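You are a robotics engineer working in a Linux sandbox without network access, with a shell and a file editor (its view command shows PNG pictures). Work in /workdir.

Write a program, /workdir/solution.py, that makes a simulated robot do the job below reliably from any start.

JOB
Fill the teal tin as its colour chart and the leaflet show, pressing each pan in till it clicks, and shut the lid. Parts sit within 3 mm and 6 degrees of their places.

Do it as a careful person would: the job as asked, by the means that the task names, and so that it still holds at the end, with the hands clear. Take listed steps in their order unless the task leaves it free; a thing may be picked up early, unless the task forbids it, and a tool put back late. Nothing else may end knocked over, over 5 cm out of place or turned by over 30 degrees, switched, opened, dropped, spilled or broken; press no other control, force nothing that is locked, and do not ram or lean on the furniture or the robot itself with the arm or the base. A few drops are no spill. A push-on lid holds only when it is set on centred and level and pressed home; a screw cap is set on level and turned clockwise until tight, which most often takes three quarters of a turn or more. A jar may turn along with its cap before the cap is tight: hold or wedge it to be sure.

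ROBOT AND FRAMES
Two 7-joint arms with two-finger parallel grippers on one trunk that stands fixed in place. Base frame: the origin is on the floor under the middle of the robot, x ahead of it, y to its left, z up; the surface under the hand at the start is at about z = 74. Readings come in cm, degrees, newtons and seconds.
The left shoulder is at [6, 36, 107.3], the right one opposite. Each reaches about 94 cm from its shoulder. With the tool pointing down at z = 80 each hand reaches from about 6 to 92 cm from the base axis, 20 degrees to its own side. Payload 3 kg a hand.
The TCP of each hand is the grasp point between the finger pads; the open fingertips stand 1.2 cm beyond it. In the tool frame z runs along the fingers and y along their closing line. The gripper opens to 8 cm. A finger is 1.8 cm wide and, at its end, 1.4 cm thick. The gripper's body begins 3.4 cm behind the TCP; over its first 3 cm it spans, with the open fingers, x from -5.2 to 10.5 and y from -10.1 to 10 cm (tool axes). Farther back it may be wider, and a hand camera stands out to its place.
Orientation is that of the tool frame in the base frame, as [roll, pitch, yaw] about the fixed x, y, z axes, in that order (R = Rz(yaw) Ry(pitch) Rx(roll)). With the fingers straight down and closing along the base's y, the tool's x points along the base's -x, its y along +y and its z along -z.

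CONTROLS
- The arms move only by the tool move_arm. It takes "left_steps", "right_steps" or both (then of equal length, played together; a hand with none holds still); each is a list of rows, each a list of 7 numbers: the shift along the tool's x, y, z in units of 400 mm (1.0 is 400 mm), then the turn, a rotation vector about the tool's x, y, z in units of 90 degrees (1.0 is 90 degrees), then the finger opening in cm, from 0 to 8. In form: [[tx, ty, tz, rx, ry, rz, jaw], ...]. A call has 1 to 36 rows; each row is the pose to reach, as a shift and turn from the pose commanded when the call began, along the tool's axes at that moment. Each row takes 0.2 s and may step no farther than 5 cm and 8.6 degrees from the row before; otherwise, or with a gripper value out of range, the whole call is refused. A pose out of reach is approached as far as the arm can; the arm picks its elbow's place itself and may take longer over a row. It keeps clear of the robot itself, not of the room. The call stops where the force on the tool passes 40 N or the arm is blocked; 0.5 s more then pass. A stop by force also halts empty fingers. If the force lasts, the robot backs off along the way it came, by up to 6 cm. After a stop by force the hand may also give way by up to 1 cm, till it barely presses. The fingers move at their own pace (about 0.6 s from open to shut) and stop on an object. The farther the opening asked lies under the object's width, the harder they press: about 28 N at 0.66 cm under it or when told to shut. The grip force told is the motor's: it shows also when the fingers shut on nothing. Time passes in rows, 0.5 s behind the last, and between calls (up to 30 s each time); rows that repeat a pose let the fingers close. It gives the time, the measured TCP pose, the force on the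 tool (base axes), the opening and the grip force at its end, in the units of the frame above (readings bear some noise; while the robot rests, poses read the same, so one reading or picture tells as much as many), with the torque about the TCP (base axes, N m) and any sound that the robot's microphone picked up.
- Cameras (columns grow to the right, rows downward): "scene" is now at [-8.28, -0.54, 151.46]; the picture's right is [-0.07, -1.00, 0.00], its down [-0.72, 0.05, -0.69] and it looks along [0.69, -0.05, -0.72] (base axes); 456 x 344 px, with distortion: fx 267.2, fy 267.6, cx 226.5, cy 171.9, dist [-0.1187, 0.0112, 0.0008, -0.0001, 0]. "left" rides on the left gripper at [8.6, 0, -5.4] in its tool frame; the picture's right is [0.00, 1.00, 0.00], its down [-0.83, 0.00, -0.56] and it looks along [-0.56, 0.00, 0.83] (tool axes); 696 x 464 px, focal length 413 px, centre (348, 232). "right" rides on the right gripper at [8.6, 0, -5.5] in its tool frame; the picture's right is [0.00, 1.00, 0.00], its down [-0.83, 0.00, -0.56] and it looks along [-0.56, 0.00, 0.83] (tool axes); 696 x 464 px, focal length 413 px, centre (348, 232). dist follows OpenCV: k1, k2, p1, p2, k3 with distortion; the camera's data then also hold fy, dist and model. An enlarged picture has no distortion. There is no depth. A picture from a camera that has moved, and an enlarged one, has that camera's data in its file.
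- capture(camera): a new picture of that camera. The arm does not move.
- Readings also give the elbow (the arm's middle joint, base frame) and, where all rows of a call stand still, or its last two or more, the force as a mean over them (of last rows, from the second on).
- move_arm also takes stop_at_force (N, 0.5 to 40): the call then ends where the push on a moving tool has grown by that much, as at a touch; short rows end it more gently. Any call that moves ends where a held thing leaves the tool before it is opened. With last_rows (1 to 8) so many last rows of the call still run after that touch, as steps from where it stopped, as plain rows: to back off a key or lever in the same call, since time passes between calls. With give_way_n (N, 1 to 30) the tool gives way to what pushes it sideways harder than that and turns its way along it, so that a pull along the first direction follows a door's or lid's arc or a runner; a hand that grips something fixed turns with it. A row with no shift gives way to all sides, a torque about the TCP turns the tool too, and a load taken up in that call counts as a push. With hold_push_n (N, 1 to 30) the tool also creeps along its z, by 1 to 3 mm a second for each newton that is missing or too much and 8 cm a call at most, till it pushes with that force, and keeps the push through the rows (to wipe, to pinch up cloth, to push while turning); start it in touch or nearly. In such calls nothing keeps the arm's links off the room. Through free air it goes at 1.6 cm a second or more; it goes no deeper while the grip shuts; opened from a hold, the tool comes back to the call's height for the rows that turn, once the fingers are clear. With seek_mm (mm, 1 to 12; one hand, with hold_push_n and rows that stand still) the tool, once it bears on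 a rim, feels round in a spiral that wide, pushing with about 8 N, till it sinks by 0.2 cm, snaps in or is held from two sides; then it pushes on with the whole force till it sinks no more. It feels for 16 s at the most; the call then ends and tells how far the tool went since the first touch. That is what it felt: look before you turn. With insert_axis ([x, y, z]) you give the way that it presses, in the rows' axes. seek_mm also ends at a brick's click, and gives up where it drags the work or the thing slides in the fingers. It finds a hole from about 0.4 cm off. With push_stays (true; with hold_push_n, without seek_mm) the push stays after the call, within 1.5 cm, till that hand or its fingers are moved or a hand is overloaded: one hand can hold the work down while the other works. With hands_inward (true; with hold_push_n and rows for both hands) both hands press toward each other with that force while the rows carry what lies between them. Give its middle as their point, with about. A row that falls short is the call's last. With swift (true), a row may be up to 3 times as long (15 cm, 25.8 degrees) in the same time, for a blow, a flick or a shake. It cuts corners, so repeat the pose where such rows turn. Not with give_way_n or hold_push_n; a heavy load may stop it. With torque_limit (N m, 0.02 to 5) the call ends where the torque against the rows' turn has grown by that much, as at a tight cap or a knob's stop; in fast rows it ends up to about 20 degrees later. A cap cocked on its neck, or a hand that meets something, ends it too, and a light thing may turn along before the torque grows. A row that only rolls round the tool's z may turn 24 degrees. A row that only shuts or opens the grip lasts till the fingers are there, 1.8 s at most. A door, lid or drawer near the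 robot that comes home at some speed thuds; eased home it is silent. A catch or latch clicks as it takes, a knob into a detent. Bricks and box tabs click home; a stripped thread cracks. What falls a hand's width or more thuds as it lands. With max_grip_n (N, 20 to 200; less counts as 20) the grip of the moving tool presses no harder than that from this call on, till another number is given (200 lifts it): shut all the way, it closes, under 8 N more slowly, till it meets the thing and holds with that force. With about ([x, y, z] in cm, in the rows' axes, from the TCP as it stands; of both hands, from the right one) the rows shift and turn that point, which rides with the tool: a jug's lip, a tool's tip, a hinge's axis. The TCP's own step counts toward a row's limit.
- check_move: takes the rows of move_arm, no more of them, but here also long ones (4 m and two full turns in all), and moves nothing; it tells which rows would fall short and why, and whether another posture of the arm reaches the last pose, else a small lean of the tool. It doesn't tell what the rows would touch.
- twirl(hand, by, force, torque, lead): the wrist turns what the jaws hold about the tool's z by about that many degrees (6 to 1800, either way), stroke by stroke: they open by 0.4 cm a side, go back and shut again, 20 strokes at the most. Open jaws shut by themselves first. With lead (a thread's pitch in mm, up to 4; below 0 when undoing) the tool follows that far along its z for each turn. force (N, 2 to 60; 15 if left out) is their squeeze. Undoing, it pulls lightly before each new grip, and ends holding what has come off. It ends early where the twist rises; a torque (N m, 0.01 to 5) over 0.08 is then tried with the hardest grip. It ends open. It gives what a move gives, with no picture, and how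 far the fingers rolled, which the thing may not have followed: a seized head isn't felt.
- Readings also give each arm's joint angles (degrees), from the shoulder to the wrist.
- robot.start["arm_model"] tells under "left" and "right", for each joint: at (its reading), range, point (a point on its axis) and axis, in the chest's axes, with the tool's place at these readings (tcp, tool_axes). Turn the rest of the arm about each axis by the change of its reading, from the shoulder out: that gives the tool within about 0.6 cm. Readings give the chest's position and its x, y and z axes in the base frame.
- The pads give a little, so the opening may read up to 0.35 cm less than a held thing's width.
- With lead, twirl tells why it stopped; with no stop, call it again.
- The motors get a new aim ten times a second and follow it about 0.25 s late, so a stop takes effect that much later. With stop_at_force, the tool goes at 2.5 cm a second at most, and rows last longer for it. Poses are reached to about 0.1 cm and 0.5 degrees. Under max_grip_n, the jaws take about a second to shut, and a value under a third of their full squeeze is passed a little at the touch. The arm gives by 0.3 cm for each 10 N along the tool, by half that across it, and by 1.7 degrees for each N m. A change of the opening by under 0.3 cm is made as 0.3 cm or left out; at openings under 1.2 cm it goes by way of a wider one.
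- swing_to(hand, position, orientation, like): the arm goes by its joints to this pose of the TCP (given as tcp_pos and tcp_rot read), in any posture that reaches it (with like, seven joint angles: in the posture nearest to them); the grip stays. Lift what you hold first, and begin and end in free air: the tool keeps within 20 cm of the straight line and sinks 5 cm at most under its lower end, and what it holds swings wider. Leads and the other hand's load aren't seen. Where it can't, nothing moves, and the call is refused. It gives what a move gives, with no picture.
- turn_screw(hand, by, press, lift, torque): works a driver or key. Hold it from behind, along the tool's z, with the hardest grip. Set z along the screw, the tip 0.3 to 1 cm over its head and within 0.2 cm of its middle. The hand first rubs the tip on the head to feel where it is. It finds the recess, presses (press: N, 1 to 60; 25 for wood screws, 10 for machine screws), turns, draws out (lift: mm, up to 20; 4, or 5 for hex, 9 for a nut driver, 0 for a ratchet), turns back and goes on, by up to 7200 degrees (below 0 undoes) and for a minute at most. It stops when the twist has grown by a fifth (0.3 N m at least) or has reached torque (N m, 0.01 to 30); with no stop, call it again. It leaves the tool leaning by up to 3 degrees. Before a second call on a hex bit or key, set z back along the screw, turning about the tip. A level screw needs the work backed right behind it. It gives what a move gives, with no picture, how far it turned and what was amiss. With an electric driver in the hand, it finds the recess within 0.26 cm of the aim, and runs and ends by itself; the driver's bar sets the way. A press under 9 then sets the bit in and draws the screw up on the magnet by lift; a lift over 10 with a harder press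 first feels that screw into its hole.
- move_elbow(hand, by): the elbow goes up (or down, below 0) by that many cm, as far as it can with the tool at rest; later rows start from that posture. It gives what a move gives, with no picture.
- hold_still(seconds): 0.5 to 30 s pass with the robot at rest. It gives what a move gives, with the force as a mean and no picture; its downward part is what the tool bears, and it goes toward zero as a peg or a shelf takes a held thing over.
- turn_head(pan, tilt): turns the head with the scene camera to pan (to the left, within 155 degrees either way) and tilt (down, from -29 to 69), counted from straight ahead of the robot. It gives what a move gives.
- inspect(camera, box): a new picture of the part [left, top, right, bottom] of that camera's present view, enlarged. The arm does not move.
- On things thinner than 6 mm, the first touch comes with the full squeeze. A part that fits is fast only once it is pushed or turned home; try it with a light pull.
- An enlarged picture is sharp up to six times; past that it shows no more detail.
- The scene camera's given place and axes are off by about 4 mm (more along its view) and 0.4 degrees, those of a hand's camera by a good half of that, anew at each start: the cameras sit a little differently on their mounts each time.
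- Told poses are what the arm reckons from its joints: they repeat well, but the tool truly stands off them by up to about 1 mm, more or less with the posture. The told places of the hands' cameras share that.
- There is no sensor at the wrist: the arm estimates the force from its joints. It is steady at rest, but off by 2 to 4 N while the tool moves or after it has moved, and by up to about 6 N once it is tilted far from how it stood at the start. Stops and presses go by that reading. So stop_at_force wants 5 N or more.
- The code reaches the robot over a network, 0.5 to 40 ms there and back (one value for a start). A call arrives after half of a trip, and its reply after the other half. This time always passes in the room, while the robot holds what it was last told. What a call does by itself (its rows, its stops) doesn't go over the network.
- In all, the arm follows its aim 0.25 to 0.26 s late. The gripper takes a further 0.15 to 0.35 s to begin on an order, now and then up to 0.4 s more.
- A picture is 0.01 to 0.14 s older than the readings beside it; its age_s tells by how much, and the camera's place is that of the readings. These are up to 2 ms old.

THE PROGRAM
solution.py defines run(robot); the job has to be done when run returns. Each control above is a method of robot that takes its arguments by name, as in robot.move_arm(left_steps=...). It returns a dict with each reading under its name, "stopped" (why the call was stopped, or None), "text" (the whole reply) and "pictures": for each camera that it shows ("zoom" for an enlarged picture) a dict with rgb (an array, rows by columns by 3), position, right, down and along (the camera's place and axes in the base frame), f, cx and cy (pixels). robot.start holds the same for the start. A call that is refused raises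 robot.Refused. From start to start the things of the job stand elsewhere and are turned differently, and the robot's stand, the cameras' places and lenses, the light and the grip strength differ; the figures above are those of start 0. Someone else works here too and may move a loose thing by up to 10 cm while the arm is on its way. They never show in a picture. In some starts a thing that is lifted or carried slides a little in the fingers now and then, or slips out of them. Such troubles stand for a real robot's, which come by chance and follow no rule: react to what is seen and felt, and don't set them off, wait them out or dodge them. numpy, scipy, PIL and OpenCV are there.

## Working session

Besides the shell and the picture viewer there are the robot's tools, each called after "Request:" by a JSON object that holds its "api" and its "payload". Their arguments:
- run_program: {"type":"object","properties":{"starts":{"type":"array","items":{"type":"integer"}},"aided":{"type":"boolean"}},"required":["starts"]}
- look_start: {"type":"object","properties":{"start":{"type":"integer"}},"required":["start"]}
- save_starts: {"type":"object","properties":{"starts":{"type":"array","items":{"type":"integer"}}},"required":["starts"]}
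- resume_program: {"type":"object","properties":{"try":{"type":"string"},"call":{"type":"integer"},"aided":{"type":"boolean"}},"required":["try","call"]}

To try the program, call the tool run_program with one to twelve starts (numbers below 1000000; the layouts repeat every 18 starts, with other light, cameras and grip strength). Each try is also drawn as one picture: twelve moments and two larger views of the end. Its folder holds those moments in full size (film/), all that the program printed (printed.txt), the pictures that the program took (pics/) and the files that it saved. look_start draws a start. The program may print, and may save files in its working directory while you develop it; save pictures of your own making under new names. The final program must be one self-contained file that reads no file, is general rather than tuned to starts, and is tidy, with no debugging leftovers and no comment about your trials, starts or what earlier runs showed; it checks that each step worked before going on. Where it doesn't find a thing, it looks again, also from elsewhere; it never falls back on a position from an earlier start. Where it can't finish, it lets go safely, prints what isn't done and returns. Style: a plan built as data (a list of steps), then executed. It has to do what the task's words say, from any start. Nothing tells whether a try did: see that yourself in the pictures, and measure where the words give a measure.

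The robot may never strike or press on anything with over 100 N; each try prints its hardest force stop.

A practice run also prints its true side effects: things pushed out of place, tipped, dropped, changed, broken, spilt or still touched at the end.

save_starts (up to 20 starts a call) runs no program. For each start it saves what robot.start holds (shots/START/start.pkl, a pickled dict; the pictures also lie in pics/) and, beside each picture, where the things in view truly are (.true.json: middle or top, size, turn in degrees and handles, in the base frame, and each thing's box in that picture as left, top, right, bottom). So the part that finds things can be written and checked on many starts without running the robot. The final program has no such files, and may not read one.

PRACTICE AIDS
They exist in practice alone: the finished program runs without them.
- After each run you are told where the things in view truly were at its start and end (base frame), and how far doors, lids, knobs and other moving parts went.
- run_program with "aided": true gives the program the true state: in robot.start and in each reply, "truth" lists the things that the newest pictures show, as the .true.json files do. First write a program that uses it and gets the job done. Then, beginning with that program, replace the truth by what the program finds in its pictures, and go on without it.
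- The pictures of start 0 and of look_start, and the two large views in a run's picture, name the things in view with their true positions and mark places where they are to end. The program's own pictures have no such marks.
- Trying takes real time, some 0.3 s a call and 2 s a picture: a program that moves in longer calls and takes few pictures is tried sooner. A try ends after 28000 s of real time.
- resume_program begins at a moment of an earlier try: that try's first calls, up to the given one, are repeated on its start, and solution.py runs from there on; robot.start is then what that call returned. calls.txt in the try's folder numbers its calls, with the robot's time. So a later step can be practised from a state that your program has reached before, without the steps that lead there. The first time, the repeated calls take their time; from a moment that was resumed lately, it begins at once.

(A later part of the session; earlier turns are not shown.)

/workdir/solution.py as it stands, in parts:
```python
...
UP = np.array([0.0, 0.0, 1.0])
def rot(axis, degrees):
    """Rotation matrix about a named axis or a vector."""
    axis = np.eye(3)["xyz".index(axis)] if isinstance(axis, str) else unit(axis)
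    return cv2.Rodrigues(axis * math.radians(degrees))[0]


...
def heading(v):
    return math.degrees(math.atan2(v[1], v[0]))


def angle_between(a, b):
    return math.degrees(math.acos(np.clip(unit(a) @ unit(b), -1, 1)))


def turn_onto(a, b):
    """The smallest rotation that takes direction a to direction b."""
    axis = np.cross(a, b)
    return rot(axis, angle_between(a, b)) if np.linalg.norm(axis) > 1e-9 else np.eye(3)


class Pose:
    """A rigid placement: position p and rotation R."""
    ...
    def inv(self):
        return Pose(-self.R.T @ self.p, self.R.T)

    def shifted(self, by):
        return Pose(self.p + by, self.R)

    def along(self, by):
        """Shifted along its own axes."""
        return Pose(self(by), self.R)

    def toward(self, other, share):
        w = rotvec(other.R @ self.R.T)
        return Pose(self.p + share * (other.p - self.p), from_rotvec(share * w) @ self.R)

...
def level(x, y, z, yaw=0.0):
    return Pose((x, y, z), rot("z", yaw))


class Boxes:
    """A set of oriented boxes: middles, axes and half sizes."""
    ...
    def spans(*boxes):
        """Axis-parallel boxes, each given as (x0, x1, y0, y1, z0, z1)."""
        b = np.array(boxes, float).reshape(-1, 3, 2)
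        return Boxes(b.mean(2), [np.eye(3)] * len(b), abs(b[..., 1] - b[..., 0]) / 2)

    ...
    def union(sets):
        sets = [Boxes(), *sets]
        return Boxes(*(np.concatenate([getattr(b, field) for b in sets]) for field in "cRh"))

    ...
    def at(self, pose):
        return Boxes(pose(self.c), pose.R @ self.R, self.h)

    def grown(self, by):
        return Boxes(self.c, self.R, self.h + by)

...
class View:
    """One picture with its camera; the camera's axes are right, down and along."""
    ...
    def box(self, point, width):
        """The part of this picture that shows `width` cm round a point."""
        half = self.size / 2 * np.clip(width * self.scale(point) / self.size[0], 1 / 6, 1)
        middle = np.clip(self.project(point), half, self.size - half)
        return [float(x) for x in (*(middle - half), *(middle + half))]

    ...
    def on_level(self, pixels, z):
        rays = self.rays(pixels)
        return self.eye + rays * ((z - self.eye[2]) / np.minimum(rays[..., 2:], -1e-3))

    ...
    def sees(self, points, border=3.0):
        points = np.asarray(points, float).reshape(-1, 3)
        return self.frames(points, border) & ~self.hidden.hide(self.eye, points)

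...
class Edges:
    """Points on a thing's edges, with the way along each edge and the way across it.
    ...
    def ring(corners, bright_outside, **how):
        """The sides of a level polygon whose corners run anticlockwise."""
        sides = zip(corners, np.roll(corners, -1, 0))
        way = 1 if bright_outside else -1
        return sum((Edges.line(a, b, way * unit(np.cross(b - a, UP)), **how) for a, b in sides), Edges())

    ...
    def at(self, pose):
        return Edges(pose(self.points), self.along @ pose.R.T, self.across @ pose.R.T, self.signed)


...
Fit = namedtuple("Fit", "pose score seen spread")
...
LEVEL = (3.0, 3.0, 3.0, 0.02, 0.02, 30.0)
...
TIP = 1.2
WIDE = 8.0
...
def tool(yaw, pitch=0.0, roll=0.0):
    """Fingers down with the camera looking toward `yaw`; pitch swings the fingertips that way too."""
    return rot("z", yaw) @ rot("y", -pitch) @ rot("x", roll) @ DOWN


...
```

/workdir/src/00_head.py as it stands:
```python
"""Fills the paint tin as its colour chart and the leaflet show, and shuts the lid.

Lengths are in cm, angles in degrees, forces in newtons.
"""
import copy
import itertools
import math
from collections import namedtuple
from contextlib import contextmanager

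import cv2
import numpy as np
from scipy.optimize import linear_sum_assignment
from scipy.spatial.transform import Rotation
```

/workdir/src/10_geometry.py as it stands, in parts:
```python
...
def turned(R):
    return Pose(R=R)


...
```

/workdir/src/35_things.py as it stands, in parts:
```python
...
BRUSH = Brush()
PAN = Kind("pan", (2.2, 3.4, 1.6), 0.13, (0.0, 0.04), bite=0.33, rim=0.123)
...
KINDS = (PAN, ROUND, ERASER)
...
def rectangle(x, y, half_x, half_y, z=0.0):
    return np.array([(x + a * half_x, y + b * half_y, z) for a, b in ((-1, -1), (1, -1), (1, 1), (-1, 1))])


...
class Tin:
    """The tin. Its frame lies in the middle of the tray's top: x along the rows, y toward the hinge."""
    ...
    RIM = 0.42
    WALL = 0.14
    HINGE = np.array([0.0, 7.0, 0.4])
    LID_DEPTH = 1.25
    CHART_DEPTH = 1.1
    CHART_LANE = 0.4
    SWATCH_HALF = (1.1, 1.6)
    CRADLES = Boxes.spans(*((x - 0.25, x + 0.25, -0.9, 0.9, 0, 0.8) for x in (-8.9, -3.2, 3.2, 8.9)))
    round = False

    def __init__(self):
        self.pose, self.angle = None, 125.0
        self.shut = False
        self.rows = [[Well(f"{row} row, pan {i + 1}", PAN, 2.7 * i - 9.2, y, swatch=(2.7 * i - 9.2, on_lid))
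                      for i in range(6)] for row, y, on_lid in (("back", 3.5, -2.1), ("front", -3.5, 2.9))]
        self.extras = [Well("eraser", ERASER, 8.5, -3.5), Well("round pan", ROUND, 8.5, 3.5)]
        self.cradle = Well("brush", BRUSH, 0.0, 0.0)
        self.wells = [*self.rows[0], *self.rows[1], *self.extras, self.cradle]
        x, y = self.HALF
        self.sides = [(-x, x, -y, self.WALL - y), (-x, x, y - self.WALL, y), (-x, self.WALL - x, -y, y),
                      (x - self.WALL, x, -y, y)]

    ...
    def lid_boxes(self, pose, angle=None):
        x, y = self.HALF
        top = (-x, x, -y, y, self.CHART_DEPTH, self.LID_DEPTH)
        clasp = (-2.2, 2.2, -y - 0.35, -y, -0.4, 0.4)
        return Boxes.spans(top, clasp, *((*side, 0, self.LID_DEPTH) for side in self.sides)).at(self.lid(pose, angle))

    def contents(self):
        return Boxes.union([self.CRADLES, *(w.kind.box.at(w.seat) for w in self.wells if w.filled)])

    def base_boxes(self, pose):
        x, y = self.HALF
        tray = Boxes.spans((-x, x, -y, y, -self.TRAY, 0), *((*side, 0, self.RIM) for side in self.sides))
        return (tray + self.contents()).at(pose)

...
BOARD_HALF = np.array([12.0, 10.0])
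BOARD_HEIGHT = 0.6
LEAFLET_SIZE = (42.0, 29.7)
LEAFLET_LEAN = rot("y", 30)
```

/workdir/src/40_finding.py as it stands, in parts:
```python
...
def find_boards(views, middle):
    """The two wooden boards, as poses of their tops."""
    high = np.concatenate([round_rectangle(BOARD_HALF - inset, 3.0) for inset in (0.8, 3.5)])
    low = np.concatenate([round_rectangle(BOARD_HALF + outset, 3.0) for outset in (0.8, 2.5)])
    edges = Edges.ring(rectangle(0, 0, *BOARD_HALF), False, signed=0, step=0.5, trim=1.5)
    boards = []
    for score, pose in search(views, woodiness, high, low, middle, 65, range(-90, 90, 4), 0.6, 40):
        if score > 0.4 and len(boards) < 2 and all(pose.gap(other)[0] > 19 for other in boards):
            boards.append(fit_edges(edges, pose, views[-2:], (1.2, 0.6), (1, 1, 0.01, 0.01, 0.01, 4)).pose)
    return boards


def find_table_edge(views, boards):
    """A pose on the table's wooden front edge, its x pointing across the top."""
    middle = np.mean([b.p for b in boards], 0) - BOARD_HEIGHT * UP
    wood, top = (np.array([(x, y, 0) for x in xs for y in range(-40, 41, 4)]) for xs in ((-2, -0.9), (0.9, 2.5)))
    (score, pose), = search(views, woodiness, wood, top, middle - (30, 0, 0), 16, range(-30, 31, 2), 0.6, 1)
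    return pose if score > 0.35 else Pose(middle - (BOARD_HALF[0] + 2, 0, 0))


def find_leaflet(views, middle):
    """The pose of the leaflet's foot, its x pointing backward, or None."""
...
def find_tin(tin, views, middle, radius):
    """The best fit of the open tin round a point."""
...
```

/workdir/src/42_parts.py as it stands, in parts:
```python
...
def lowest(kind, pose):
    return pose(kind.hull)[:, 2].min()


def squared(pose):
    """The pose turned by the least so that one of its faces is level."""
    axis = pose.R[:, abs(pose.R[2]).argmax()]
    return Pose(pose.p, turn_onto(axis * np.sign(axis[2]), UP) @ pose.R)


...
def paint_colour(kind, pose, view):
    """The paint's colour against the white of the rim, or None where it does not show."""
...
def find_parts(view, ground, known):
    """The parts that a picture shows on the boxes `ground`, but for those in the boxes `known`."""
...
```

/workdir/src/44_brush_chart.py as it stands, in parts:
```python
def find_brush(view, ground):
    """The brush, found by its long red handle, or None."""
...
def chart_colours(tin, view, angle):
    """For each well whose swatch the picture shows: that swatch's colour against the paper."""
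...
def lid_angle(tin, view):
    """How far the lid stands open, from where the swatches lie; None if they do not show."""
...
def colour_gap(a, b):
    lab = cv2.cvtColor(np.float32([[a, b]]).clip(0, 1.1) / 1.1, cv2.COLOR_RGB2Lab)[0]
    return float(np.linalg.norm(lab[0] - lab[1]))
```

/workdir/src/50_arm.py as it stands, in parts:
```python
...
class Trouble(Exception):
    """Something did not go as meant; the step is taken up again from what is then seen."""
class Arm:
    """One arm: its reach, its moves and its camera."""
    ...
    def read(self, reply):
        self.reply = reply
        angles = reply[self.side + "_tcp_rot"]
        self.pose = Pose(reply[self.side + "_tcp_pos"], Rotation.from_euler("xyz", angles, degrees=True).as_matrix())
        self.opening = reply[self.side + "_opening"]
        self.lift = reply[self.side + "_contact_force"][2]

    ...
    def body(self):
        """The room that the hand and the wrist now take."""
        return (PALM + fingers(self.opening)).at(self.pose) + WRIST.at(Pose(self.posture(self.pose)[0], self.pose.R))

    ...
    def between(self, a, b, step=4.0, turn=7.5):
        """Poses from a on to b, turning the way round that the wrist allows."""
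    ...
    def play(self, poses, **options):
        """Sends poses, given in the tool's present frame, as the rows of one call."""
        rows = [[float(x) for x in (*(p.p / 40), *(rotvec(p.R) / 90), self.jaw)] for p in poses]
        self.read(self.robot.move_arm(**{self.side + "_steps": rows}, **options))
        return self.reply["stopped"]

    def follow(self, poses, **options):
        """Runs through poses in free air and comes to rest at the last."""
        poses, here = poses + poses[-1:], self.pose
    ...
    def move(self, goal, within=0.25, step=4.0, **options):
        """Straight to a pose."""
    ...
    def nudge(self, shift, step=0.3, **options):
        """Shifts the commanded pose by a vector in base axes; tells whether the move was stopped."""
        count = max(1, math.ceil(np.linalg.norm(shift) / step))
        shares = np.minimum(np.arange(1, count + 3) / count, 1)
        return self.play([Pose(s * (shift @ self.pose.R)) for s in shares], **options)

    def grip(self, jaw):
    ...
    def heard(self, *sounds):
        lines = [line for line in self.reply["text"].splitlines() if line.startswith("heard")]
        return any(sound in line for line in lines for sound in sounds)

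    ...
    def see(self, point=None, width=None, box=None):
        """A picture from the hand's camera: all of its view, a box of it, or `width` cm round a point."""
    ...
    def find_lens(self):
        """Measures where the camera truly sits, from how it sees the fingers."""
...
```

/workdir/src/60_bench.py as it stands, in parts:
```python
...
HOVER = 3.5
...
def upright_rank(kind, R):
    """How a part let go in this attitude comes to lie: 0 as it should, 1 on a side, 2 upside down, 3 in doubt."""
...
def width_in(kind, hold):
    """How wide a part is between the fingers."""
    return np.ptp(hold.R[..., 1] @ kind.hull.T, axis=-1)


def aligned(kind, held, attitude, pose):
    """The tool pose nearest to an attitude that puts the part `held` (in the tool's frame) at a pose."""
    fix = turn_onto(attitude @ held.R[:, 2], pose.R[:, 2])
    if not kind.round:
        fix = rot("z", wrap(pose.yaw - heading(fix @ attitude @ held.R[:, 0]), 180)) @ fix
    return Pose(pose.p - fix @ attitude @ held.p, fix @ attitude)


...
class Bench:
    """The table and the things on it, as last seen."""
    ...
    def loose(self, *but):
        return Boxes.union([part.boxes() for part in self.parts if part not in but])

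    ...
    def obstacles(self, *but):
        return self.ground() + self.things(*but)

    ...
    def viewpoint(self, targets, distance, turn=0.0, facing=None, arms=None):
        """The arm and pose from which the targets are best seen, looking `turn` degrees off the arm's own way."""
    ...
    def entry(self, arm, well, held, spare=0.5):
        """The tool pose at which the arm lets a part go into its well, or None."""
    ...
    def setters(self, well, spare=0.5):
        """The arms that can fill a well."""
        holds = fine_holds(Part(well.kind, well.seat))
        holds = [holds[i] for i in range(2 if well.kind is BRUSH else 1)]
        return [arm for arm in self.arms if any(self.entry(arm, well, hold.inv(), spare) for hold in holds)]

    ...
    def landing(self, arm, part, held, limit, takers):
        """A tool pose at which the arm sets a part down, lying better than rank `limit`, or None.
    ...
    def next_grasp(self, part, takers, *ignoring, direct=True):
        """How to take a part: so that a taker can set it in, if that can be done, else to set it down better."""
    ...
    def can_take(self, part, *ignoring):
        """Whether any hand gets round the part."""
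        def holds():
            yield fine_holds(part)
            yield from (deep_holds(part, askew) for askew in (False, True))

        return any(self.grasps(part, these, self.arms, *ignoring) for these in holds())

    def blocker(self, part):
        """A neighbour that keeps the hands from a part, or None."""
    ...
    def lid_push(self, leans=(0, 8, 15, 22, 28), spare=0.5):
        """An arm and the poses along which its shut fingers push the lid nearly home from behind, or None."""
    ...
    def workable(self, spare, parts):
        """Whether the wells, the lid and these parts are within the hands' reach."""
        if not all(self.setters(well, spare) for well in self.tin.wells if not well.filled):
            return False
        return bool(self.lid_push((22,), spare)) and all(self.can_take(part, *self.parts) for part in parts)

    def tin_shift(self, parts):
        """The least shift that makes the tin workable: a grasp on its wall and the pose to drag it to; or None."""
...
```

```bash
cd /workdir; cat > src/70_scout.py <<'E'
# ---------------------------------------------------------------- looking round

TABLE = 74.0
FAR = 34.0
TILES = [np.array([x, y, x + 0.546, y + 0.546]) for x in (0.086, 0.368) for y in (0.043, 0.41)]
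FLIP = turned(rot("x", 180))
OTHER_COLOUR = 30.0


class Load:
    """A part in a hand; `held` is its pose in the tool's frame."""

    def __init__(self, arm, part, held):
        self.arm, self.part, self.held = arm, part, held

    def boxes(self):
        return self.part.kind.box.at(self.held)


def read_paint(part, view):
    """Notes the paint's colour, and on which side it is, as far as the picture shows."""
    for pose in (part.pose, part.pose @ FLIP):
        colour = paint_colour(part.kind, pose, view)
        if colour is not None:
            painted = colour.min() < 0.8
            part.pose = pose if painted else pose @ FLIP
            part.colour = colour if painted else part.colour
            return


class Scout:
    """Takes the cameras round and keeps the bench up to date."""

    def __init__(self, robot):
        self.robot = robot
        self.arms = [Arm(robot, side) for side in ("left", "right")]
        self.bench = Bench(self.arms, TABLE)
        self.tin = self.bench.tin
        self.middle = None
        self.load = None
        self.hints = []

    # --- going

    def travel(self, arm, pose, jaw=None):
        others = Boxes.union([other.body() for other in self.arms if other is not arm])
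        load = self.load.boxes() if self.load and self.load.arm is arm else Boxes()
        arm.travel(pose, self.bench.obstacles() + others, load, jaw)

    def park(self, *arms):
        for arm in arms or self.arms:
            if not arm.parked:
                self.travel(arm, arm.rest)

    def go(self, arm, pose, jaw=None):
        """Takes one hand to a pose, with the other out of the way."""
        self.park(*(other for other in self.arms if other is not arm))
        self.travel(arm, pose, jaw)

    def look_at(self, targets, distance=FAR, **how):
        arm, pose = self.bench.viewpoint(targets, distance, arms=self.load and [self.load.arm], **how)
        self.go(arm, pose, None if self.load else WIDE)
        return arm

    # --- the table and the tin

    def find_lenses(self):
        for arm in self.arms:
            if not arm.find_lens():
                self.park(arm)
                arm.find_lens()

    def survey_table(self):
        """Finds the boards, the table's edge and the leaflet with the head's camera."""
        def zoom(point, width):
            return View(self.robot.inspect(camera="scene", box=whole.box(point, width))["pictures"]["zoom"])

        bench, (pan, tilt) = self.bench, self.robot.start["head pan, tilt"]
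        self.park()
        for turn in (0, 15, -15):
            if turn:
                self.robot.turn_head(pan=pan + turn, tilt=tilt)
            whole = View(self.robot.capture(camera="scene")["pictures"]["scene"])
            ahead = whole.on_level(whole.centre, bench.table + BOARD_HEIGHT)
            boards = find_boards([whole, *(zoom(ahead + (0, y, 0), 58) for y in (24, -24))], ahead)
            if len(boards) == 2:
                self.middle = np.mean([board.p for board in boards], 0)
                behind = self.middle + (25, 0, -0.4)
                bench.boards, bench.edge = boards, find_table_edge([whole], boards)
                bench.leaflet = find_leaflet([whole, zoom(behind + 12 * UP, 62)], behind) or bench.leaflet
                if bench.leaflet:
                    return
        if not bench.boards:
            raise Trouble("the boards are not to be seen")

    def place_tin(self, pose):
        self.tin.pose = level(*pose.p, pose.yaw)
        self.bench.table = pose.p[2] - Tin.TRAY

    def locate_tin(self):
        """Finds the tin, from where it was last seen or from between the boards."""
        tin, last = self.tin, self.tin.pose.p if self.tin.pose else self.middle
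        tin.pose = None
        for shift, turn in (((0, 0, 0), 0), ((-8, 0, 0), 50), ((8, 0, 0), -50), ((0, 15, 0), -25), ((0, -15, 0), 25)):
            point = np.array([*last[:2], self.bench.table + Tin.TRAY]) + shift
            arm = self.look_at(point + rectangle(0, 0, 8, 8), turn=turn)
            whole = arm.see()
            fit = find_tin(tin, [whole], point, 14)
            if fit.score > 0.55 and fit.seen > 120:
                fit = fit_edges(tin, fit.pose, [whole, arm.see(fit.pose.p, 30)], (0.15, 0.06), LEVEL)
                return self.place_tin(fit.pose)
        raise Trouble("the tin is not to be seen")

    def watch_tin(self, views):
        """Brings the tin's pose up to date from close pictures."""
        fit = fit_edges(self.tin, self.tin.pose, views, (0.4, 0.15, 0.05), (0.5, 0.5, 0.2, 0.02, 0.02, 2.0))
        if fit.score < 0.6 or fit.pose.gap(self.tin.pose)[0] > 1.0:
            self.locate_tin()
            raise Trouble("the tin was not where it had been")
        self.place_tin(fit.pose)

    def read_chart(self):
        """Measures how far the lid stands open and reads the colour of each well off the chart."""
        tin, pans = self.tin, self.tin.rows[0] + self.tin.rows[1]
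        for turn in (0, 60, -60):
            lid = tin.lid(tin.pose)
            swatches = lid(np.array([(*well.swatch, Tin.CHART_DEPTH - 0.5) for well in pans]))
            view = self.look_at(swatches, turn=turn, facing=-lid.R[:, 2]).see(swatches.mean(0), 32)
            angle = lid_angle(tin, view)
            if angle:
                tin.angle = angle
                for well, colour in chart_colours(tin, view, angle).items():
                    well.colour = colour
            if all(well.colour is not None for well in pans):
                return
        raise Trouble("the colour chart is not to be read")

    # --- the parts

    def screens(self):
        return self.tin.lid_boxes(self.tin.pose) + self.tin.contents().at(self.tin.pose)

    def check(self, arm, part):
        """Takes a close picture of a part and fits it anew; tells whether it is there."""
        view = arm.see(part.pose.p, 5 + 2 * np.linalg.norm(part.kind.half))
        fit = fit_part(part.kind, part.pose, [view.behind(self.screens() + self.bench.loose(part))], (0.4, 0.15, 0.05))
        if fit.score < 0.7 or fit.seen < 30:
            return False
        part.pose = fit.pose
        read_paint(part, view)
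        return True

    def take_stock(self, arm, view):
        """Strikes out the parts that a picture should show and does not, and enters those that are new."""
        bench, view = self.bench, view.behind(self.screens())
        for part in list(bench.parts):
            clear = view.behind(bench.loose(part))
            if clear.sees(part.pose(part.kind.hull)).mean() > 0.9 and fit_part(part.kind, part.pose, [clear]).score < 0.6:
                bench.parts.remove(part)
        ground = bench.ground() + self.tin.base_boxes(self.tin.pose)
        for part in find_parts(view, ground, bench.loose()):
            if self.check(arm, part) and bench.loose().distance(part.pose.p)[0] > 0.3:
                bench.parts.append(part)

    def scan(self, point, turn=0.0):
        """Looks over the table round a point."""
        bench = self.bench
        arm = self.look_at(point + rectangle(0, 0, 8, 8), turn=turn)
        whole = arm.see()
        for index, board in enumerate(bench.boards):
            if whole.sees(board.p)[0]:
                bench.boards[index] = fit_edges(BOARD_EDGES, board, [whole], (2, 0.8, 0.3), (1.5, 1.5, *[0.01] * 3, 4)).pose
        for tile in TILES:
            self.take_stock(arm, arm.see(box=(tile * np.tile(whole.size, 2)).tolist()))
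        brush = None if self.have(BRUSH) else find_brush(whole.behind(self.screens()), bench.ground())
        if brush and self.check(arm, brush):
            bench.parts.append(brush)
            if brush.pose.p[2] > bench.ground().top(brush.pose.p)[0] + 1.2:
                bench.rests = BRUSH_RESTS.at(level(*brush.pose.p, heading(brush.pose.R[:, 2])))

    def lookouts(self):
        """Where to look for what is missing: where it was last, on the boards, then all over the table."""
        bench = self.bench
        hints, self.hints = self.hints[::-1], []
        around = [bench.edge((x, y, 0)) for x in (10, 30) for y in (0, -22, 22, -44, 44)]
        likely = [*hints, *(board.p for board in bench.boards)]
        for points, turn in ((likely, 0), (likely, 60), ([self.tin.pose.p, *around], 0), (likely, -60), (around, -60)):
            yield from ((np.array([*point[:2], bench.table + 1]), turn) for point in points)

    def seek(self, enough):
        """Looks round till `enough` holds; tells whether it does."""
        for point, turn in () if enough() else self.lookouts():
            with suppress(Trouble):
                self.scan(point, turn)
            if enough():
                break
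        return bool(enough())

    def have(self, kind):
        return [part for part in self.bench.parts + ([self.load.part] if self.load else []) if part.kind is kind]

    def wanted(self, kind):
        return [well for well in self.tin.wells if well.kind is kind and not well.filled]

    def find_all(self):
        if not self.seek(lambda: all(len(self.have(kind)) >= len(self.wanted(kind)) for kind in (*KINDS, BRUSH))):
            raise Trouble("some parts are not to be found")

    def part_for(self, well):
        """The part that belongs in a well, or None; a pan whose paint has not shown yet may be any."""
        parts, wells = self.have(well.kind), self.wanted(well.kind)
        if well.kind is not PAN or not parts:
            return parts[0] if parts else None
        gaps = np.array([[OTHER_COLOUR if part.colour is None else colour_gap(part.colour, other.colour)
                          for part in parts] for other in wells])
        pairs = dict(zip(*linear_sum_assignment(gaps ** 2)))
        index = pairs.get(wells.index(well))
        return None if index is None else parts[index]


E
cat > src/80_worker.py <<'E'
# ---------------------------------------------------------------- the work

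TOUCH = 8.0


class Worker(Scout):
    """Takes the parts, sets them in and shuts the lid."""

    # --- taking and setting down

    def mind_load(self):
        """Makes sure that the hand still holds its part."""
        load = self.load
        if load and load.arm.opening < width_in(load.part.kind, load.held.inv()) - 0.6:
            self.hints.append(load.arm.pose.p)
            self.load = None
            raise Trouble(f"the {load.part.kind.name} has slipped from the fingers")

    def weigh_up(self, view=None):
        """Measures how the part sits in the hand."""
        self.mind_load()
        load = self.load
        arm, part = load.arm, load.part
        view = view or arm.see(arm.pose(load.held.p), 3 + 2 * np.linalg.norm(part.kind.half))
        guess = view.tool @ load.held
        fit = fit_edges(part.kind, guess, [view], (0.25, 0.1, 0.04), (0.4, 0.4, 0.4, 8, 8, 8))
        if fit.score < 0.75:
            starts = [Pose(guess.p + view.tool.R @ (x, 0, z), rot(view.tool.R[:, 1], turn) @ guess.R)
                      for x, z, turn in itertools.product((0, -0.5, 0.5), (0, 0.4), (0, -15, 15))]
            fits = [fit_edges(part.kind, start, [view], (0.5, 0.25, 0.1, 0.04), (1, 1, 1, 20, 20, 20)) for start in starts]
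            fit = max(fit, *fits, key=lambda f: f.score)
        if fit.score > 0.5:
            part.pose = fit.pose
            read_paint(part, view)
            load.held = view.tool.inv() @ part.pose
        return fit.score > 0.5

    def take(self, part, grasp):
        """Takes a part, unless a last look from above shows that it lies otherwise than planned for."""
        arm, planned = grasp.arm, part.pose
        self.go(arm, (planned @ grasp.hold).along((0, 0, -HOVER)), grasp.jaw)
        if not self.check(arm, part):
            self.bench.parts.remove(part)
            self.hints.append(planned.p)
            raise Trouble(f"the {part.kind.name} is not where it was")
        if planned.gap(part.pose)[0] > 0.5 or planned.gap(part.pose)[1] > 6:
            return
        pose = part.pose @ grasp.hold
        arm.move(pose.along((0, 0, -1.6)), within=0.1)
        self.bench.parts.remove(part)
        self.hints.append(part.pose.p)
        arm.follow(arm.between(arm.pose, pose, 0.4), stop_at_force=TOUCH)
        arm.grip(0)
        self.load = Load(arm, part, clamped(part.kind, arm.pose.inv() @ part.pose))
        self.mind_load()
        arm.follow(arm.between(arm.pose, arm.pose.shifted(HOVER * UP), 1.2))
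        if not self.weigh_up():
            raise Trouble(f"the {part.kind.name} does not show in the hand")
        self.hints.pop()

    def let_go(self, play):
        """Opens the fingers a little and draws them off; the part counts as lying where it was let go."""
        arm, part = self.load.arm, self.load.part
        part.pose, self.load = arm.pose @ self.load.held, None
        arm.grip(arm.opening + 0.13 + play)
        arm.follow(arm.between(arm.pose, arm.pose.shifted(HOVER * UP), 1.2))
        return part

    def put_down(self, takers):
        """Sets the held part down where it is better to take, upright if that can be done."""
        bench, load = self.bench, self.load
        arm, part = load.arm, load.part
        rank = min(upright_rank(part.kind, part.pose.R), 2)
        choices = [(max(rank, 1), takers), (max(rank, 1), self.arms), (3, self.arms)]
        pose = next(filter(None, (bench.landing(arm, part, load.held, *choice) for choice in choices)), None)
        if not pose:
            raise Trouble(f"there is no place to put the {part.kind.name} down")
        self.go(arm, pose.shifted(2.5 * UP))
        self.weigh_up()
        spot = pose(load.held.p)
        floor = bench.ground().top(spot + 2 * UP)[0]
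        arm.nudge(UP * (floor + 0.1 - lowest(part.kind, arm.pose @ load.held)), stop_at_force=TOUCH)
        self.let_go(1.0)
        part.pose = squared(part.pose)
        part.pose = part.pose.shifted(UP * (floor - lowest(part.kind, part.pose)))
        self.find_again(arm, part)

    def find_again(self, arm, part):
        """Enters a part that was let go, as the hand's camera shows it."""
        if self.check(arm, part):
            self.bench.parts.append(part)
        else:
            self.take_stock(arm, arm.see(part.pose.p, 14))
            self.hints.append(part.pose.p)

    def fetch(self, well, takers):
        """Takes the part for a well, or first one that lies in its way."""
        if not self.seek(lambda: self.part_for(well)):
            raise Trouble(f"no part is found for the {well.name}")
        part = self.part_for(well)
        grasp = self.bench.next_grasp(part, takers)
        if not grasp:
            part = self.bench.blocker(part)
            grasp = part and self.bench.next_grasp(part, self.arms, direct=False)
        if not grasp:
            raise Trouble(f"no hand gets at the part for the {well.name}")
        self.take(part, grasp)

    # --- filling the tin

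    def set_in(self, well):
        """Brings the held part over its well, steers it by both as one picture shows them, and lets it drop in."""
        def aim():
            pose = self.bench.entry(arm, well, load.held)
            if not pose:
                raise Trouble(f"the {kind.name} has shifted in the fingers")
            return pose

        def over(pose, gap):
            return pose.shifted(UP * (tin.pose.p[2] + gap - lowest(kind, pose @ load.held)))

        tin, load = self.tin, self.load
        arm, kind = load.arm, well.kind
        width = 4.5 + 2 * np.linalg.norm(kind.half)
        self.go(arm, over(aim(), 3.2))
        self.watch_tin([arm.see().behind(load.boxes().grown(0.05).at(arm.pose))])
        self.weigh_up()
        gap = 1.3 if kind is BRUSH else 0.6
        arm.move(over(aim(), gap + 1.0))
        for _ in range(5):
            arm.move(over(aim(), gap), within=0.03, step=0.5, stop_at_force=TOUCH)
            view = arm.see((tin.pose @ well.seat).p + 0.6 * UP, width)
            self.weigh_up(view)
            self.watch_tin([view.behind(load.boxes().grown(0.05).at(view.tool))])
            off = aim().p - arm.pose.p
            if np.linalg.norm(off[:2]) < 0.035 and aim().gap(arm.pose)[1] < 1.2:
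                break
        arm.nudge(off * (1, 1, 0))
        arm.nudge(off[2] * UP, step=0.2, stop_at_force=TOUCH)
        part = self.let_go(0.5)
        if not self.lies_in(arm, well):
            self.find_again(arm, part)
            raise Trouble(f"the {kind.name} has not dropped into its place")
        well.filled = True

    def lies_in(self, arm, well, height=0.28):
        """Whether the hand's camera shows a part in the well, at most that much above its seat."""
        tin, kind = self.tin, well.kind
        seat = tin.pose @ well.seat
        others = Boxes.union([w.kind.box.at(w.seat) for w in tin.wells if w.filled and w is not well]).at(tin.pose)
        view = arm.see(seat.p + 0.5 * UP, 4.5 + 2 * np.linalg.norm(kind.half))
        view = view.behind(others + Tin.DECK.at(tin.pose))
        fit = fit_edges(kind, seat.shifted(0.1 * UP), [view], (0.3, 0.12, 0.05), (0.3, 0.3, 0.3, 6, 6, 6))
        off = fit.pose.p - seat.p
        level_enough = angle_between(fit.pose.R[:, 2], seat.R[:, 2]) < 5
        return fit.score > 0.55 and np.linalg.norm(off[:2]) < 0.25 and off[2] < height and level_enough

    def fill(self, well):
        for _ in range(10):
            takers = self.bench.setters(well)
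            if not takers:
                self.bring_tin_near()
            elif not self.load:
                self.fetch(well, takers)
            elif self.load.part is self.part_for(well) and self.bench.entry(self.load.arm, well, self.load.held):
                return self.set_in(well)
            else:
                self.put_down(takers)
        raise Trouble(f"the part for the {well.name} does not get there")

    def push_down(self, arm, top, depth, force):
        """Presses on a point with shut fingers and lifts them again; gives whether it clicked and how low it got."""
        arm.move(Pose(top + (TIP + 0.3) * UP, arm.pose.R), step=1.0)
        arm.nudge(-(0.3 + depth) * UP, step=0.15, stop_at_force=force)
        clicked, reached = arm.heard("snap", "click"), arm.pose.p[2] - TIP
        arm.nudge((depth + HOVER) * UP, step=0.8)
        return clicked, reached

    def press(self, well):
        """Presses a pan in till it clicks."""
        tin, kind = self.tin, well.kind
        arm = min(self.bench.setters(well), key=lambda arm: np.linalg.norm(arm.pose.p - tin.pose.p))
        top = (tin.pose @ well.seat)(kind.half[2] * UP)
        self.go(arm, Pose(top + (TIP + 1.5) * UP, self.bench.entry(arm, well, kind.grip.inv()).R), 0.0)
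        arm.grip(0)
        for force in (26, 32, 37):
            if self.push_down(arm, top + 0.15 * UP, force / 17, force)[0]:
                return
        raise Trouble(f"the {well.name} does not click")

    # --- the tin and its lid

    def bring_tin_near(self):
        """Drags the tin by its wall, where the hands would not reach all of it or all parts round it."""
        bench, tin = self.bench, self.tin
        hard = [part for part in bench.parts if not bench.can_take(part, *bench.parts)]
        if not hard and bench.workable(0.5, []):
            return
        if self.load:
            return self.put_down(self.arms)
        plan = bench.tin_shift(bench.parts) or bench.tin_shift([])
        if not plan:
            raise Trouble("the tin cannot be brought within reach")
        (arm, hold, jaw), goal = plan
        self.go(arm, (tin.pose @ hold).shifted(HOVER * UP), jaw)
        self.watch_tin([arm.see()])
        arm.move((tin.pose @ hold).shifted(UP), within=0.1)
        arm.follow(arm.between(arm.pose, tin.pose @ hold, 0.3), stop_at_force=TOUCH)
        arm.grip(0)
        distance, angle = tin.pose.gap(goal)
        count = math.ceil(max(distance / 0.6, angle / 2.0, 1))
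        try:
            arm.follow([tin.pose.toward(goal, (i + 1) / count) @ hold for i in range(count)])
        finally:
            self.place_tin(arm.pose @ hold.inv())
            arm.grip(jaw)
            arm.nudge(HOVER * UP, step=1.0)
        self.locate_tin()

    def shut_lid(self):
        bench, tin = self.bench, self.tin
        if tin.angle > 10:
            self.locate_tin()
            if not bench.lid_push():
                self.bring_tin_near()
            arm, path = bench.lid_push() or (None, None)
            if not arm:
                raise Trouble("no hand gets behind the lid")
            self.go(arm, path[0], 0.0)
            arm.grip(0)
            arm.follow(arm.between(arm.pose, path[1], 1.0), stop_at_force=TOUCH)
            arm.follow(arm.between(arm.pose, path[2], 0.4) + path[3:])
            tin.angle = 7
        arm = min(self.arms, key=lambda arm: np.linalg.norm(arm.pose.p - tin.pose.p))
        top = np.array([*arm.pose.p[:2], tin.pose.p[2] + Tin.HINGE[2] + Tin.LID_DEPTH])
        for force in (12, 20, 28):
            clicked, reached = self.push_down(arm, top + 1.4 * UP, 1.4 + force / 17, force)
            if clicked and reached < top[2] + 0.25:
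                tin.angle = 0
                return
        raise Trouble("the lid does not click shut")

    # --- when something goes wrong

    def recover(self):
        """Takes note of a lost part and lifts the hands off whatever they met."""
        with suppress(Trouble):
            self.mind_load()
        for arm in self.arms:
            if arm.pose.p[2] < self.bench.table + 8:
                with suppress(Trouble):
                    if not self.load and arm.opening > arm.jaw + 0.3:
                        arm.grip(arm.opening + 1.0)
                    arm.nudge(3 * UP, step=1.0)

    def clear_hands(self):
        if self.load:
            self.put_down(self.arms)
        self.park()


E
cat > src/90_plan.py <<'E'
# ---------------------------------------------------------------- the plan

Step = namedtuple("Step", "what action args", defaults=[()])
ATTEMPTS = 6


def make_plan(worker):
    tin = worker.tin
    plan = [Step("measure the hand cameras", worker.find_lenses),
            Step("survey the table", worker.survey_table),
            Step("find the tin", worker.locate_tin),
            Step("read the colour chart", worker.read_chart),
            Step("find the parts", worker.find_all),
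            Step("bring the tin within reach", worker.bring_tin_near)]
    for well in tin.wells:
        plan.append(Step(f"set in the {well.name}", worker.fill, (well,)))
        if well.kind.rim:
            plan.append(Step(f"press in the {well.name}", worker.press, (well,)))
    return plan + [Step("shut the lid", worker.shut_lid), Step("clear the hands", worker.clear_hands)]


def carry_out(step, worker):
    """Does one step, anew after each trouble; tells whether it is done."""
    for _ in range(ATTEMPTS):
        try:
            step.action(*step.args)
            return True
        except Trouble as trouble:
            print(f"{step.what}: {trouble}")
            worker.recover()
    return False


def run(robot):
    worker = Worker(robot)
    plan = make_plan(worker)
    for index, step in enumerate(plan):
        if not carry_out(step, worker):
            carry_out(plan[-1], worker)
            print("Not done: " + "; ".join(rest.what for rest in plan[index:-1] or plan[-1:]))
            return
    print("The tin is filled and shut.")
E
python - <<'E'
import re
def sub(f,a,b):
    s=open(f).read(); assert s.count(a)==1,(f,a,s.count(a)); open(f,'w').write(s.replace(a,b))
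sub('src/00_head.py','from contextlib import contextmanager','from contextlib import contextmanager, suppress')
sub('src/35_things.py','BOARD_HEIGHT = 0.6\n','BOARD_HEIGHT = 0.6\nBOARD_EDGES = Edges.ring(rectangle(0, 0, *BOARD_HALF), False, signed=0, step=0.5, trim=1.5)\nBRUSH_RESTS = Boxes.spans(*((x - 0.4, x + 0.4, -1.0, 1.0, -1.6, 0.1) for x in (-3.2, 3.2)))\n')
sub('src/40_finding.py','    edges = Edges.ring(rectangle(0, 0, *BOARD_HALF), False, signed=0, step=0.5, trim=1.5)\n','')
sub('src/40_finding.py','fit_edges(edges, pose, views[-2:]','fit_edges(BOARD_EDGES, pose, views[-2:]')
sub('src/35_things.py','    round = False\n\n    def __init__(self):\n        self.pose, self.angle = None, 125.0\n        self.shut = False\n','    DECK = Boxes.spans((-HALF[0], HALF[0], -HALF[1], HALF[1], -TRAY, -0.03))\n    round = False\n\n    def __init__(self):\n        self.pose, self.angle = None, 125.0\n')
sub('src/60_bench.py','def aligned(','''def clamped(kind, held):
    """How a part comes to sit once the fingers have shut on it: centred, and flat between them."""
    line = held.R[1]
    if kind.round:
        flat = held.R @ (line * (1, 1, 0))
    else:
        flat = held.R[:, abs(line).argmax()] * np.sign(line[abs(line).argmax()])
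    return Pose(held.p * (1, 0, 1), turn_onto(flat, np.array([0.0, 1.0, 0.0])) @ held.R)


def aligned(''')
sub('src/50_arm.py','''        self.read(self.robot.move_arm(**{self.side + "_steps": rows}, **options))
''','''        try:
            self.read(self.robot.move_arm(**{self.side + "_steps": rows}, **options))
        except self.robot.Refused as refusal:
            raise Trouble(f"a move of the {self.side} hand was refused: {refusal}") from refusal
''')
E
cat > dev/hooks.py <<'E'


# ======== development hooks
import time as _time, pickle as _pickle, traceback as _tb, functools as _ft, sys as _sys
np.set_printoptions(precision=2, suppress=True, linewidth=200)
class _G: f=None; depth=0; worker=None; pics=0; calls=0; t0=_time.time(); views=[]; truth=None
def _log(*a):
    if _G.f is None: _G.f=open('log.txt','w')
    print('%4.0f c%-4d'%(_time.time()-_G.t0,_G.calls)+' '*_G.depth,*a,file=_G.f,flush=True)
def _s(x):
    if isinstance(x,Pose): return '(%s y%.1f t%.1f)'%(x.p,x.yaw,min(x.tilt,180-x.tilt)) if x.p.ndim==1 else 'stack'
    if isinstance(x,Part): return '%s%s%s'%(x.kind.name,_s(x.pose),'' if x.colour is None else x.colour)
    if isinstance(x,Well): return x.name
    if isinstance(x,Arm): return x.side
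    if isinstance(x,Grasp): return 'G(%s %s %.1f)'%(x.arm.side,_s(x.hold),x.jaw)
    if isinstance(x,Fit): return 'Fit(%s s%.2f n%d)'%(_s(x.pose),x.score,x.seen)
    if isinstance(x,(list,tuple)): return '['+' '.join(map(_s,x[:3]))+']'
    if isinstance(x,(View,Boxes)) or callable(x): return type(x).__name__
    return str(x)
def _trace(cls,names):
    for n in names.split():
        def mk(f,n):
            @_ft.wraps(f)
            def g(self,*a,**k):
                _log(n,*map(_s,a)); _G.depth+=1
                try: r=f(self,*a,**k)
                except Trouble as e: _G.depth-=1; _log('!!',n,e); raise
                _G.depth-=1
                if r is not None: _log('=',_s(r))
                return r
            return g
        setattr(cls,n,mk(getattr(cls,n),n))
_trace(Scout,'survey_table locate_tin read_chart check scan find_all')
_trace(Worker,'take put_down set_in lies_in fill push_down bring_tin_near shut_lid recover find_again')
_fe=fit_edges
def fit_edges(thing,pose,views,*a,**k):
    r=_fe(thing,pose,views,*a,**k); who=_sys._getframe(1).f_code.co_name
    if who in('weigh_up','watch_tin','lies_in','locate_tin'):
        _log(who,'p%s'%getattr(views[-1],'n','?'),_s(r),'d',r.pose.p-pose.p,'%.1f'%pose.gap(r.pose)[1])
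        _G.views.append((who,_G.calls,[getattr(v,'n',None) for v in views],[(v.hidden.c,v.hidden.R,v.hidden.h) for v in views],getattr(thing,'name','tin'),(pose.p,pose.R),(r.pose.p,r.pose.R),[w.filled for w in _G.worker.tin.wells]))
    return r
_fp=fit_part
def fit_part(kind,pose,views,*a,**k):
    r=_fp(kind,pose,views,*a,**k); who=_sys._getframe(1).f_code.co_name
    if who=='check':
        _log(who,'p%s'%getattr(views[-1],'n','?'),_s(r),'d',r.pose.p-pose.p,'%.1f'%pose.gap(r.pose)[1])
        _G.views.append((who,_G.calls,[getattr(v,'n',None) for v in views],[(v.hidden.c,v.hidden.R,v.hidden.h) for v in views],kind.name,(pose.p,pose.R),(r.pose.p,r.pose.R),[w.filled for w in _G.worker.tin.wells]))
    return r
_see=Arm.see; _cams={}
def _see2(self,*a,**k):
    v=_see(self,*a,**k); v.n=_G.calls; _cams[v.n]=(v.camera.p,v.camera.R,v.tool.p,v.tool.R,self.opening,self.side); return v
Arm.see=_see2
_fl=Arm.find_lens
def _fl2(self):
    r=_fl(self); _log('lens',self.side,r,self.lens); return r
Arm.find_lens=_fl2
class _Robot:
    def __init__(s,r): s._r=r; s.start=r.start; s.Refused=r.Refused
    def __getattr__(s,n):
        f=getattr(s._r,n)
        def g(**k):
            r=f(**k); _G.calls+=1
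            if n=='move_arm':
                h='left' if 'left_steps' in k else 'right'
                ex=[l[:150] for l in r['text'].split('\n') if l and not l.startswith(('left_','right_','chest','head','clock'))]
                _log('.',h[0],len(k[h+'_steps']),np.array(r[h+'_tcp_pos']),np.array(r[h+'_tcp_rot']).round(1),'F',np.array(r[h+'_contact_force']).round(0),'o',r[h+'_opening'],'t',r['clock'],*ex)
            return r
        return g
_run=run; _wi=Worker.__init__
def _wi2(self,robot): _wi(self,robot); _G.worker=self
Worker.__init__=_wi2
_co=carry_out; _states={}
def _state(w):
    pk=lambda p:p and (p.p,p.R); b=w.bench
    return dict(table=b.table,boards=[pk(x) for x in b.boards],edge=pk(b.edge),leaflet=pk(b.leaflet),tin=pk(b.tin.pose),angle=b.tin.angle,rests=(b.rests.c,b.rests.R,b.rests.h),middle=w.middle,lens=[a.lens for a in w.arms],
      parts=[(p.kind.name,pk(p.pose),p.colour) for p in b.parts],wells=[(x.colour,x.filled) for x in b.tin.wells],arms=[(pk(a.pose),a.opening,a.jaw) for a in w.arms],calls=_G.calls)
def carry_out(step,worker):
    _log('#### STEP',step.what); _states[step.what]=_state(worker); return _co(step,worker)
def run(robot):
    _G.t0=_time.time()
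    try: _run(_Robot(robot))
    except Exception: _log(_tb.format_exc()); print(_tb.format_exc()[-900:])
    _states['end']=_state(_G.worker)
    _pickle.dump(dict(views=_G.views,cams=_cams,states=_states),open('dbg.pkl','wb')); print('calls',_G.calls,'real %.0f s'%(_time.time()-_G.t0))
E
cat > build.sh <<'E'
cd /workdir; if [ "$1" = final ]; then cat src/*.py > solution.py; else cat src/*.py dev/hooks.py $2 > solution.py; fi; python -c "import ast;ast.parse(open('solution.py').read())"; wc -l solution.py
E
sh build.sh; python -m pyflakes solution.py 2>&1 | head
```

```text
2059 solution.py
python3.13: No module named pyflakes
```

Request:
{"api": "run_program", "payload": {"starts": [0]}}

```text
start 0: the program ran to its end; ended at 619 s after 552 calls; force stops 0; side effects: travel brush is still touched; picture: runs/012_start0/film.png
truly, at the start (base frame, cm): teal tin middle [66.1, -6.3, 74.8], turned -83.0 degrees; white eraser middle [61.5, -36.1, 75.4], turned 149.0 degrees; travel brush middle [75.6, -30.5, 76.2], turned -90.0 degrees; large green pan middle [58.2, 27.8, 75.4], turned -89.0 degrees; large red pan middle [55.9, 24.4, 75.4], turned -93.0 degrees; large grey pan middle [55.4, 13.9, 75.4], turned -136.0 degrees; large blue pan middle [55.5, 20.3, 75.4], turned -72.0 degrees; large yellow pan middle [68.6, 20.0, 75.4], turned 144.0 degrees; large brown pan middle [67.9, 26.3, 75.4], turned 121.0 degrees; large pink pan middle [62.7, 15.1, 75.4], turned -23.0 degrees; large black pan middle [76.4, 23.0, 75.4], turned -91.0 degrees; large teal pan middle [70.9, 11.4, 75.4], turned -77.0 degrees; large purple pan middle [69.5, -33.7, 75.4], turned -167.0 degrees; large beige pan middle [55.9, -29.0, 75.4], turned 6.0 degrees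; large orange pan middle [65.7, -42.1, 75.1], turned 37.0 degrees; round gold pan middle [63.5, -21.9, 75.4], turned -114.0 degrees
truly, at the end (base frame, cm): teal tin middle [67.2, -6.4, 74.8], turned -83.0 degrees; white eraser middle [64.8, -15.3, 75.1], turned 97.0 degrees; travel brush middle [67.0, -6.5, 81.8], turned -83.0 degrees; large green pan middle [62.9, -0.5, 75.1], turned -83.0 degrees; large red pan middle [70.2, -2.2, 75.1], turned 97.0 degrees; large grey pan middle [64.0, -8.5, 75.1], turned 98.0 degrees; large blue pan middle [71.2, -10.3, 75.1], turned -82.0 degrees; large yellow pan middle [69.5, 3.1, 75.1], turned -83.0 degrees; large brown pan middle [63.6, -5.8, 75.1], turned 97.0 degrees; large pink pan middle [70.6, -4.9, 75.1], turned -82.0 degrees; large black pan middle [64.3, -11.2, 75.1], turned -83.0 degrees; large teal pan middle [62.6, 2.2, 75.1], turned -82.0 degrees; large purple pan middle [70.9, -7.6, 75.1], turned 97.0 degrees; large beige pan middle [63.3, -3.1, 75.1], turned -83.0 degrees; large orange pan middle [69.9, 0.4, 75.1], turned 98.0 degrees; round gold pan middle [71.8, -14.4, 75.1], turned -167.0 degrees
set in the front row, pan 5: the left hand was stopped in row 8 (left hand): the held thing left the tool
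set in the front row, pan 5: the pan is not where it was
set in the brush: the right hand finds no free way
arry_out
    step.action(*step.args)
    ~~~~~~~~~~~^^^^^^^^^^^^
  File "solution.py", line 2001, in g
    try: r=f(self,*a,**k)
           ~^^^^^^^^^^^^^
  File "solution.py", line 1832, in fill
    takers = self.bench.setters(well)
  File "solution.py", line 1335, in setters
    return [arm for arm in self.arms if any(self.entry(arm, well, hold.inv(), spare) for hold in holds)]
                                        ~~~^^^^^^^^^^^^^^^^^^^^^^^^^^^^^^^^^^^^^^^^^^^^^^^^^^^^^^^^^^^^
  File "solution.py", line 1335, in <genexpr>
    return [arm for arm in self.arms if any(self.entry(arm, well, hold.inv(), spare) for hold in holds)]
                                            ~~~~~~~~~~^^^^^^^^^^^^^^^^^^^^^^^^^^^^^^
  File "solution.py", line 1318, in entry
    attitude = tool(tin.pose.yaw + 90 + yaw)
                    ^^^^^^^^^^^^
AttributeError: 'NoneType' object has no attribute 'yaw'

calls 552 real 290 s
```

```bash
cd /workdir; f=runs/012_start0/log.txt; wc -l $f; grep -n "STEP" $f | cut -c1-80 | head -12; sed -n '1,30p' $f | cut -c1-170; grep -n "STEP set in the back row, pan 2" $f
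```

```text
833 runs/012_start0/log.txt
1:   0 c0    #### STEP measure the hand cameras
6:   2 c6    #### STEP survey the table
10:   5 c12   #### STEP find the tin
14:   7 c15   #### STEP read the colour chart
17:   9 c17   #### STEP find the parts
69:  24 c45   #### STEP bring the tin within reach
71:  25 c45   #### STEP set in the back row, pan 1
108:  38 c71   #### STEP press in the back row, pan 1
116:  41 c76   #### STEP set in the back row, pan 2
151:  54 c101  #### STEP press in the back row, pan 2
159:  57 c106  #### STEP set in the back row, pan 3
208:  77 c139  #### STEP press in the back row, pan 3
   0 c0    #### STEP measure the hand cameras
   0 c1    . l 3 [ 59.69  30.42 107.45] [ 180.    -0.1 -180. ] F [ 0. -0.  0.] o 7.99 t 1.2 left joints allow a turn about the tool's z of: [210.0, -110.0]
   1 c3    lens left True [ 8.24 -0.08 -5.11]
   1 c4    . r 3 [ 52.53 -22.5  104.08] [-180.    0. -180.] F [0. 0. 1.] o 7.99 t 2.4 right joints allow a turn about the tool's z of: [100.0, -220.0]
   2 c6    lens right True [ 8.49 -0.02 -5.56]
   2 c6    #### STEP survey the table
   2 c6    survey_table
   3 c7     . l 10 [ 39.    44.02 107.33] [ 180.    -0.1 -180. ] F [-0. -0. -0.] o 7.99 t 5.0 left joints allow a turn about the tool's z of: [250.0, -190.0]
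   4 c8     . r 10 [ 38.95 -44.03 107.29] [-180.    0. -180.] F [ 2. -1. -2.] o 7.99 t 7.5 right joints allow a turn about the tool's z of: [190.0, -250.0]
   5 c12   #### STEP find the tin
   5 c12   locate_tin
   6 c13    . r 15 [61.26 -8.03 99.35] [-179.9  -14.  -153.2] F [ 2. -4. -0.] o 7.99 t 11.6 right joints allow a turn about the tool's z of: [120.0, -240.0]
   7 c15    locate_tin p15 Fit(([66.1  -6.37 74.78] y-83.0 t0.1) s1.00 n2708) d [ 0.02 -0.    0.04] 0.0
   7 c15   #### STEP read the colour chart
   7 c15   read_chart
   8 c16    . r 5 [ 68.3   -6.64 103.19] [ 179.9   -2.6 -154.9] F [ 1. -1.  0.] o 7.99 t 13.5 right joints allow a turn about the tool's z of: [120.0, -230.0]
   9 c17   #### STEP find the parts
   9 c17   find_all
   9 c17    scan [ 65.82 -31.33  74.98] 0
   9 c18     . r 10 [ 61.22 -31.75  99.42] [ 179.9  -13.9 -175.4] F [ 3. -2. -2.] o 7.99 t 16.2 right joints allow a turn about the tool's z of: [120.0, -210.0]
  10 c20     check right pan([ 65.66 -42.18  75.17] y37.0 t9.8)[0.97 0.51 0.17]
  11 c21      check p21 Fit(([ 65.66 -42.19  75.15] y36.9 t10.0) s0.95 n181) d [ 0.   -0.01 -0.02] 0.3
  11 c21     = True
  11 c21     check right pan([ 55.82 -29.13  75.58] y6.4 t0.0)[0.91 0.75 0.46]
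  11 c22      check p22 Fit(([ 55.82 -29.12  75.45] y6.4 t0.0) s0.93 n179) d [ 0.    0.01 -0.13] 0.0
  11 c22     = True
  11 c22     check right eraser([ 61.47 -36.19  75.38] y-31.2 t3.0)
  12 c23      check p23 Fit(([ 61.43 -36.17  75.54] y-31.1 t2.9) s0.96 n103) d [-0.04  0.02  0.16] 0.3
  12 c23     = True
  12 c24     check right pan([ 69.5  -33.75  75.34] y13.2 t0.0)[0.39 0.22 0.57]
116:  41 c76   #### STEP set in the back row, pan 2
```

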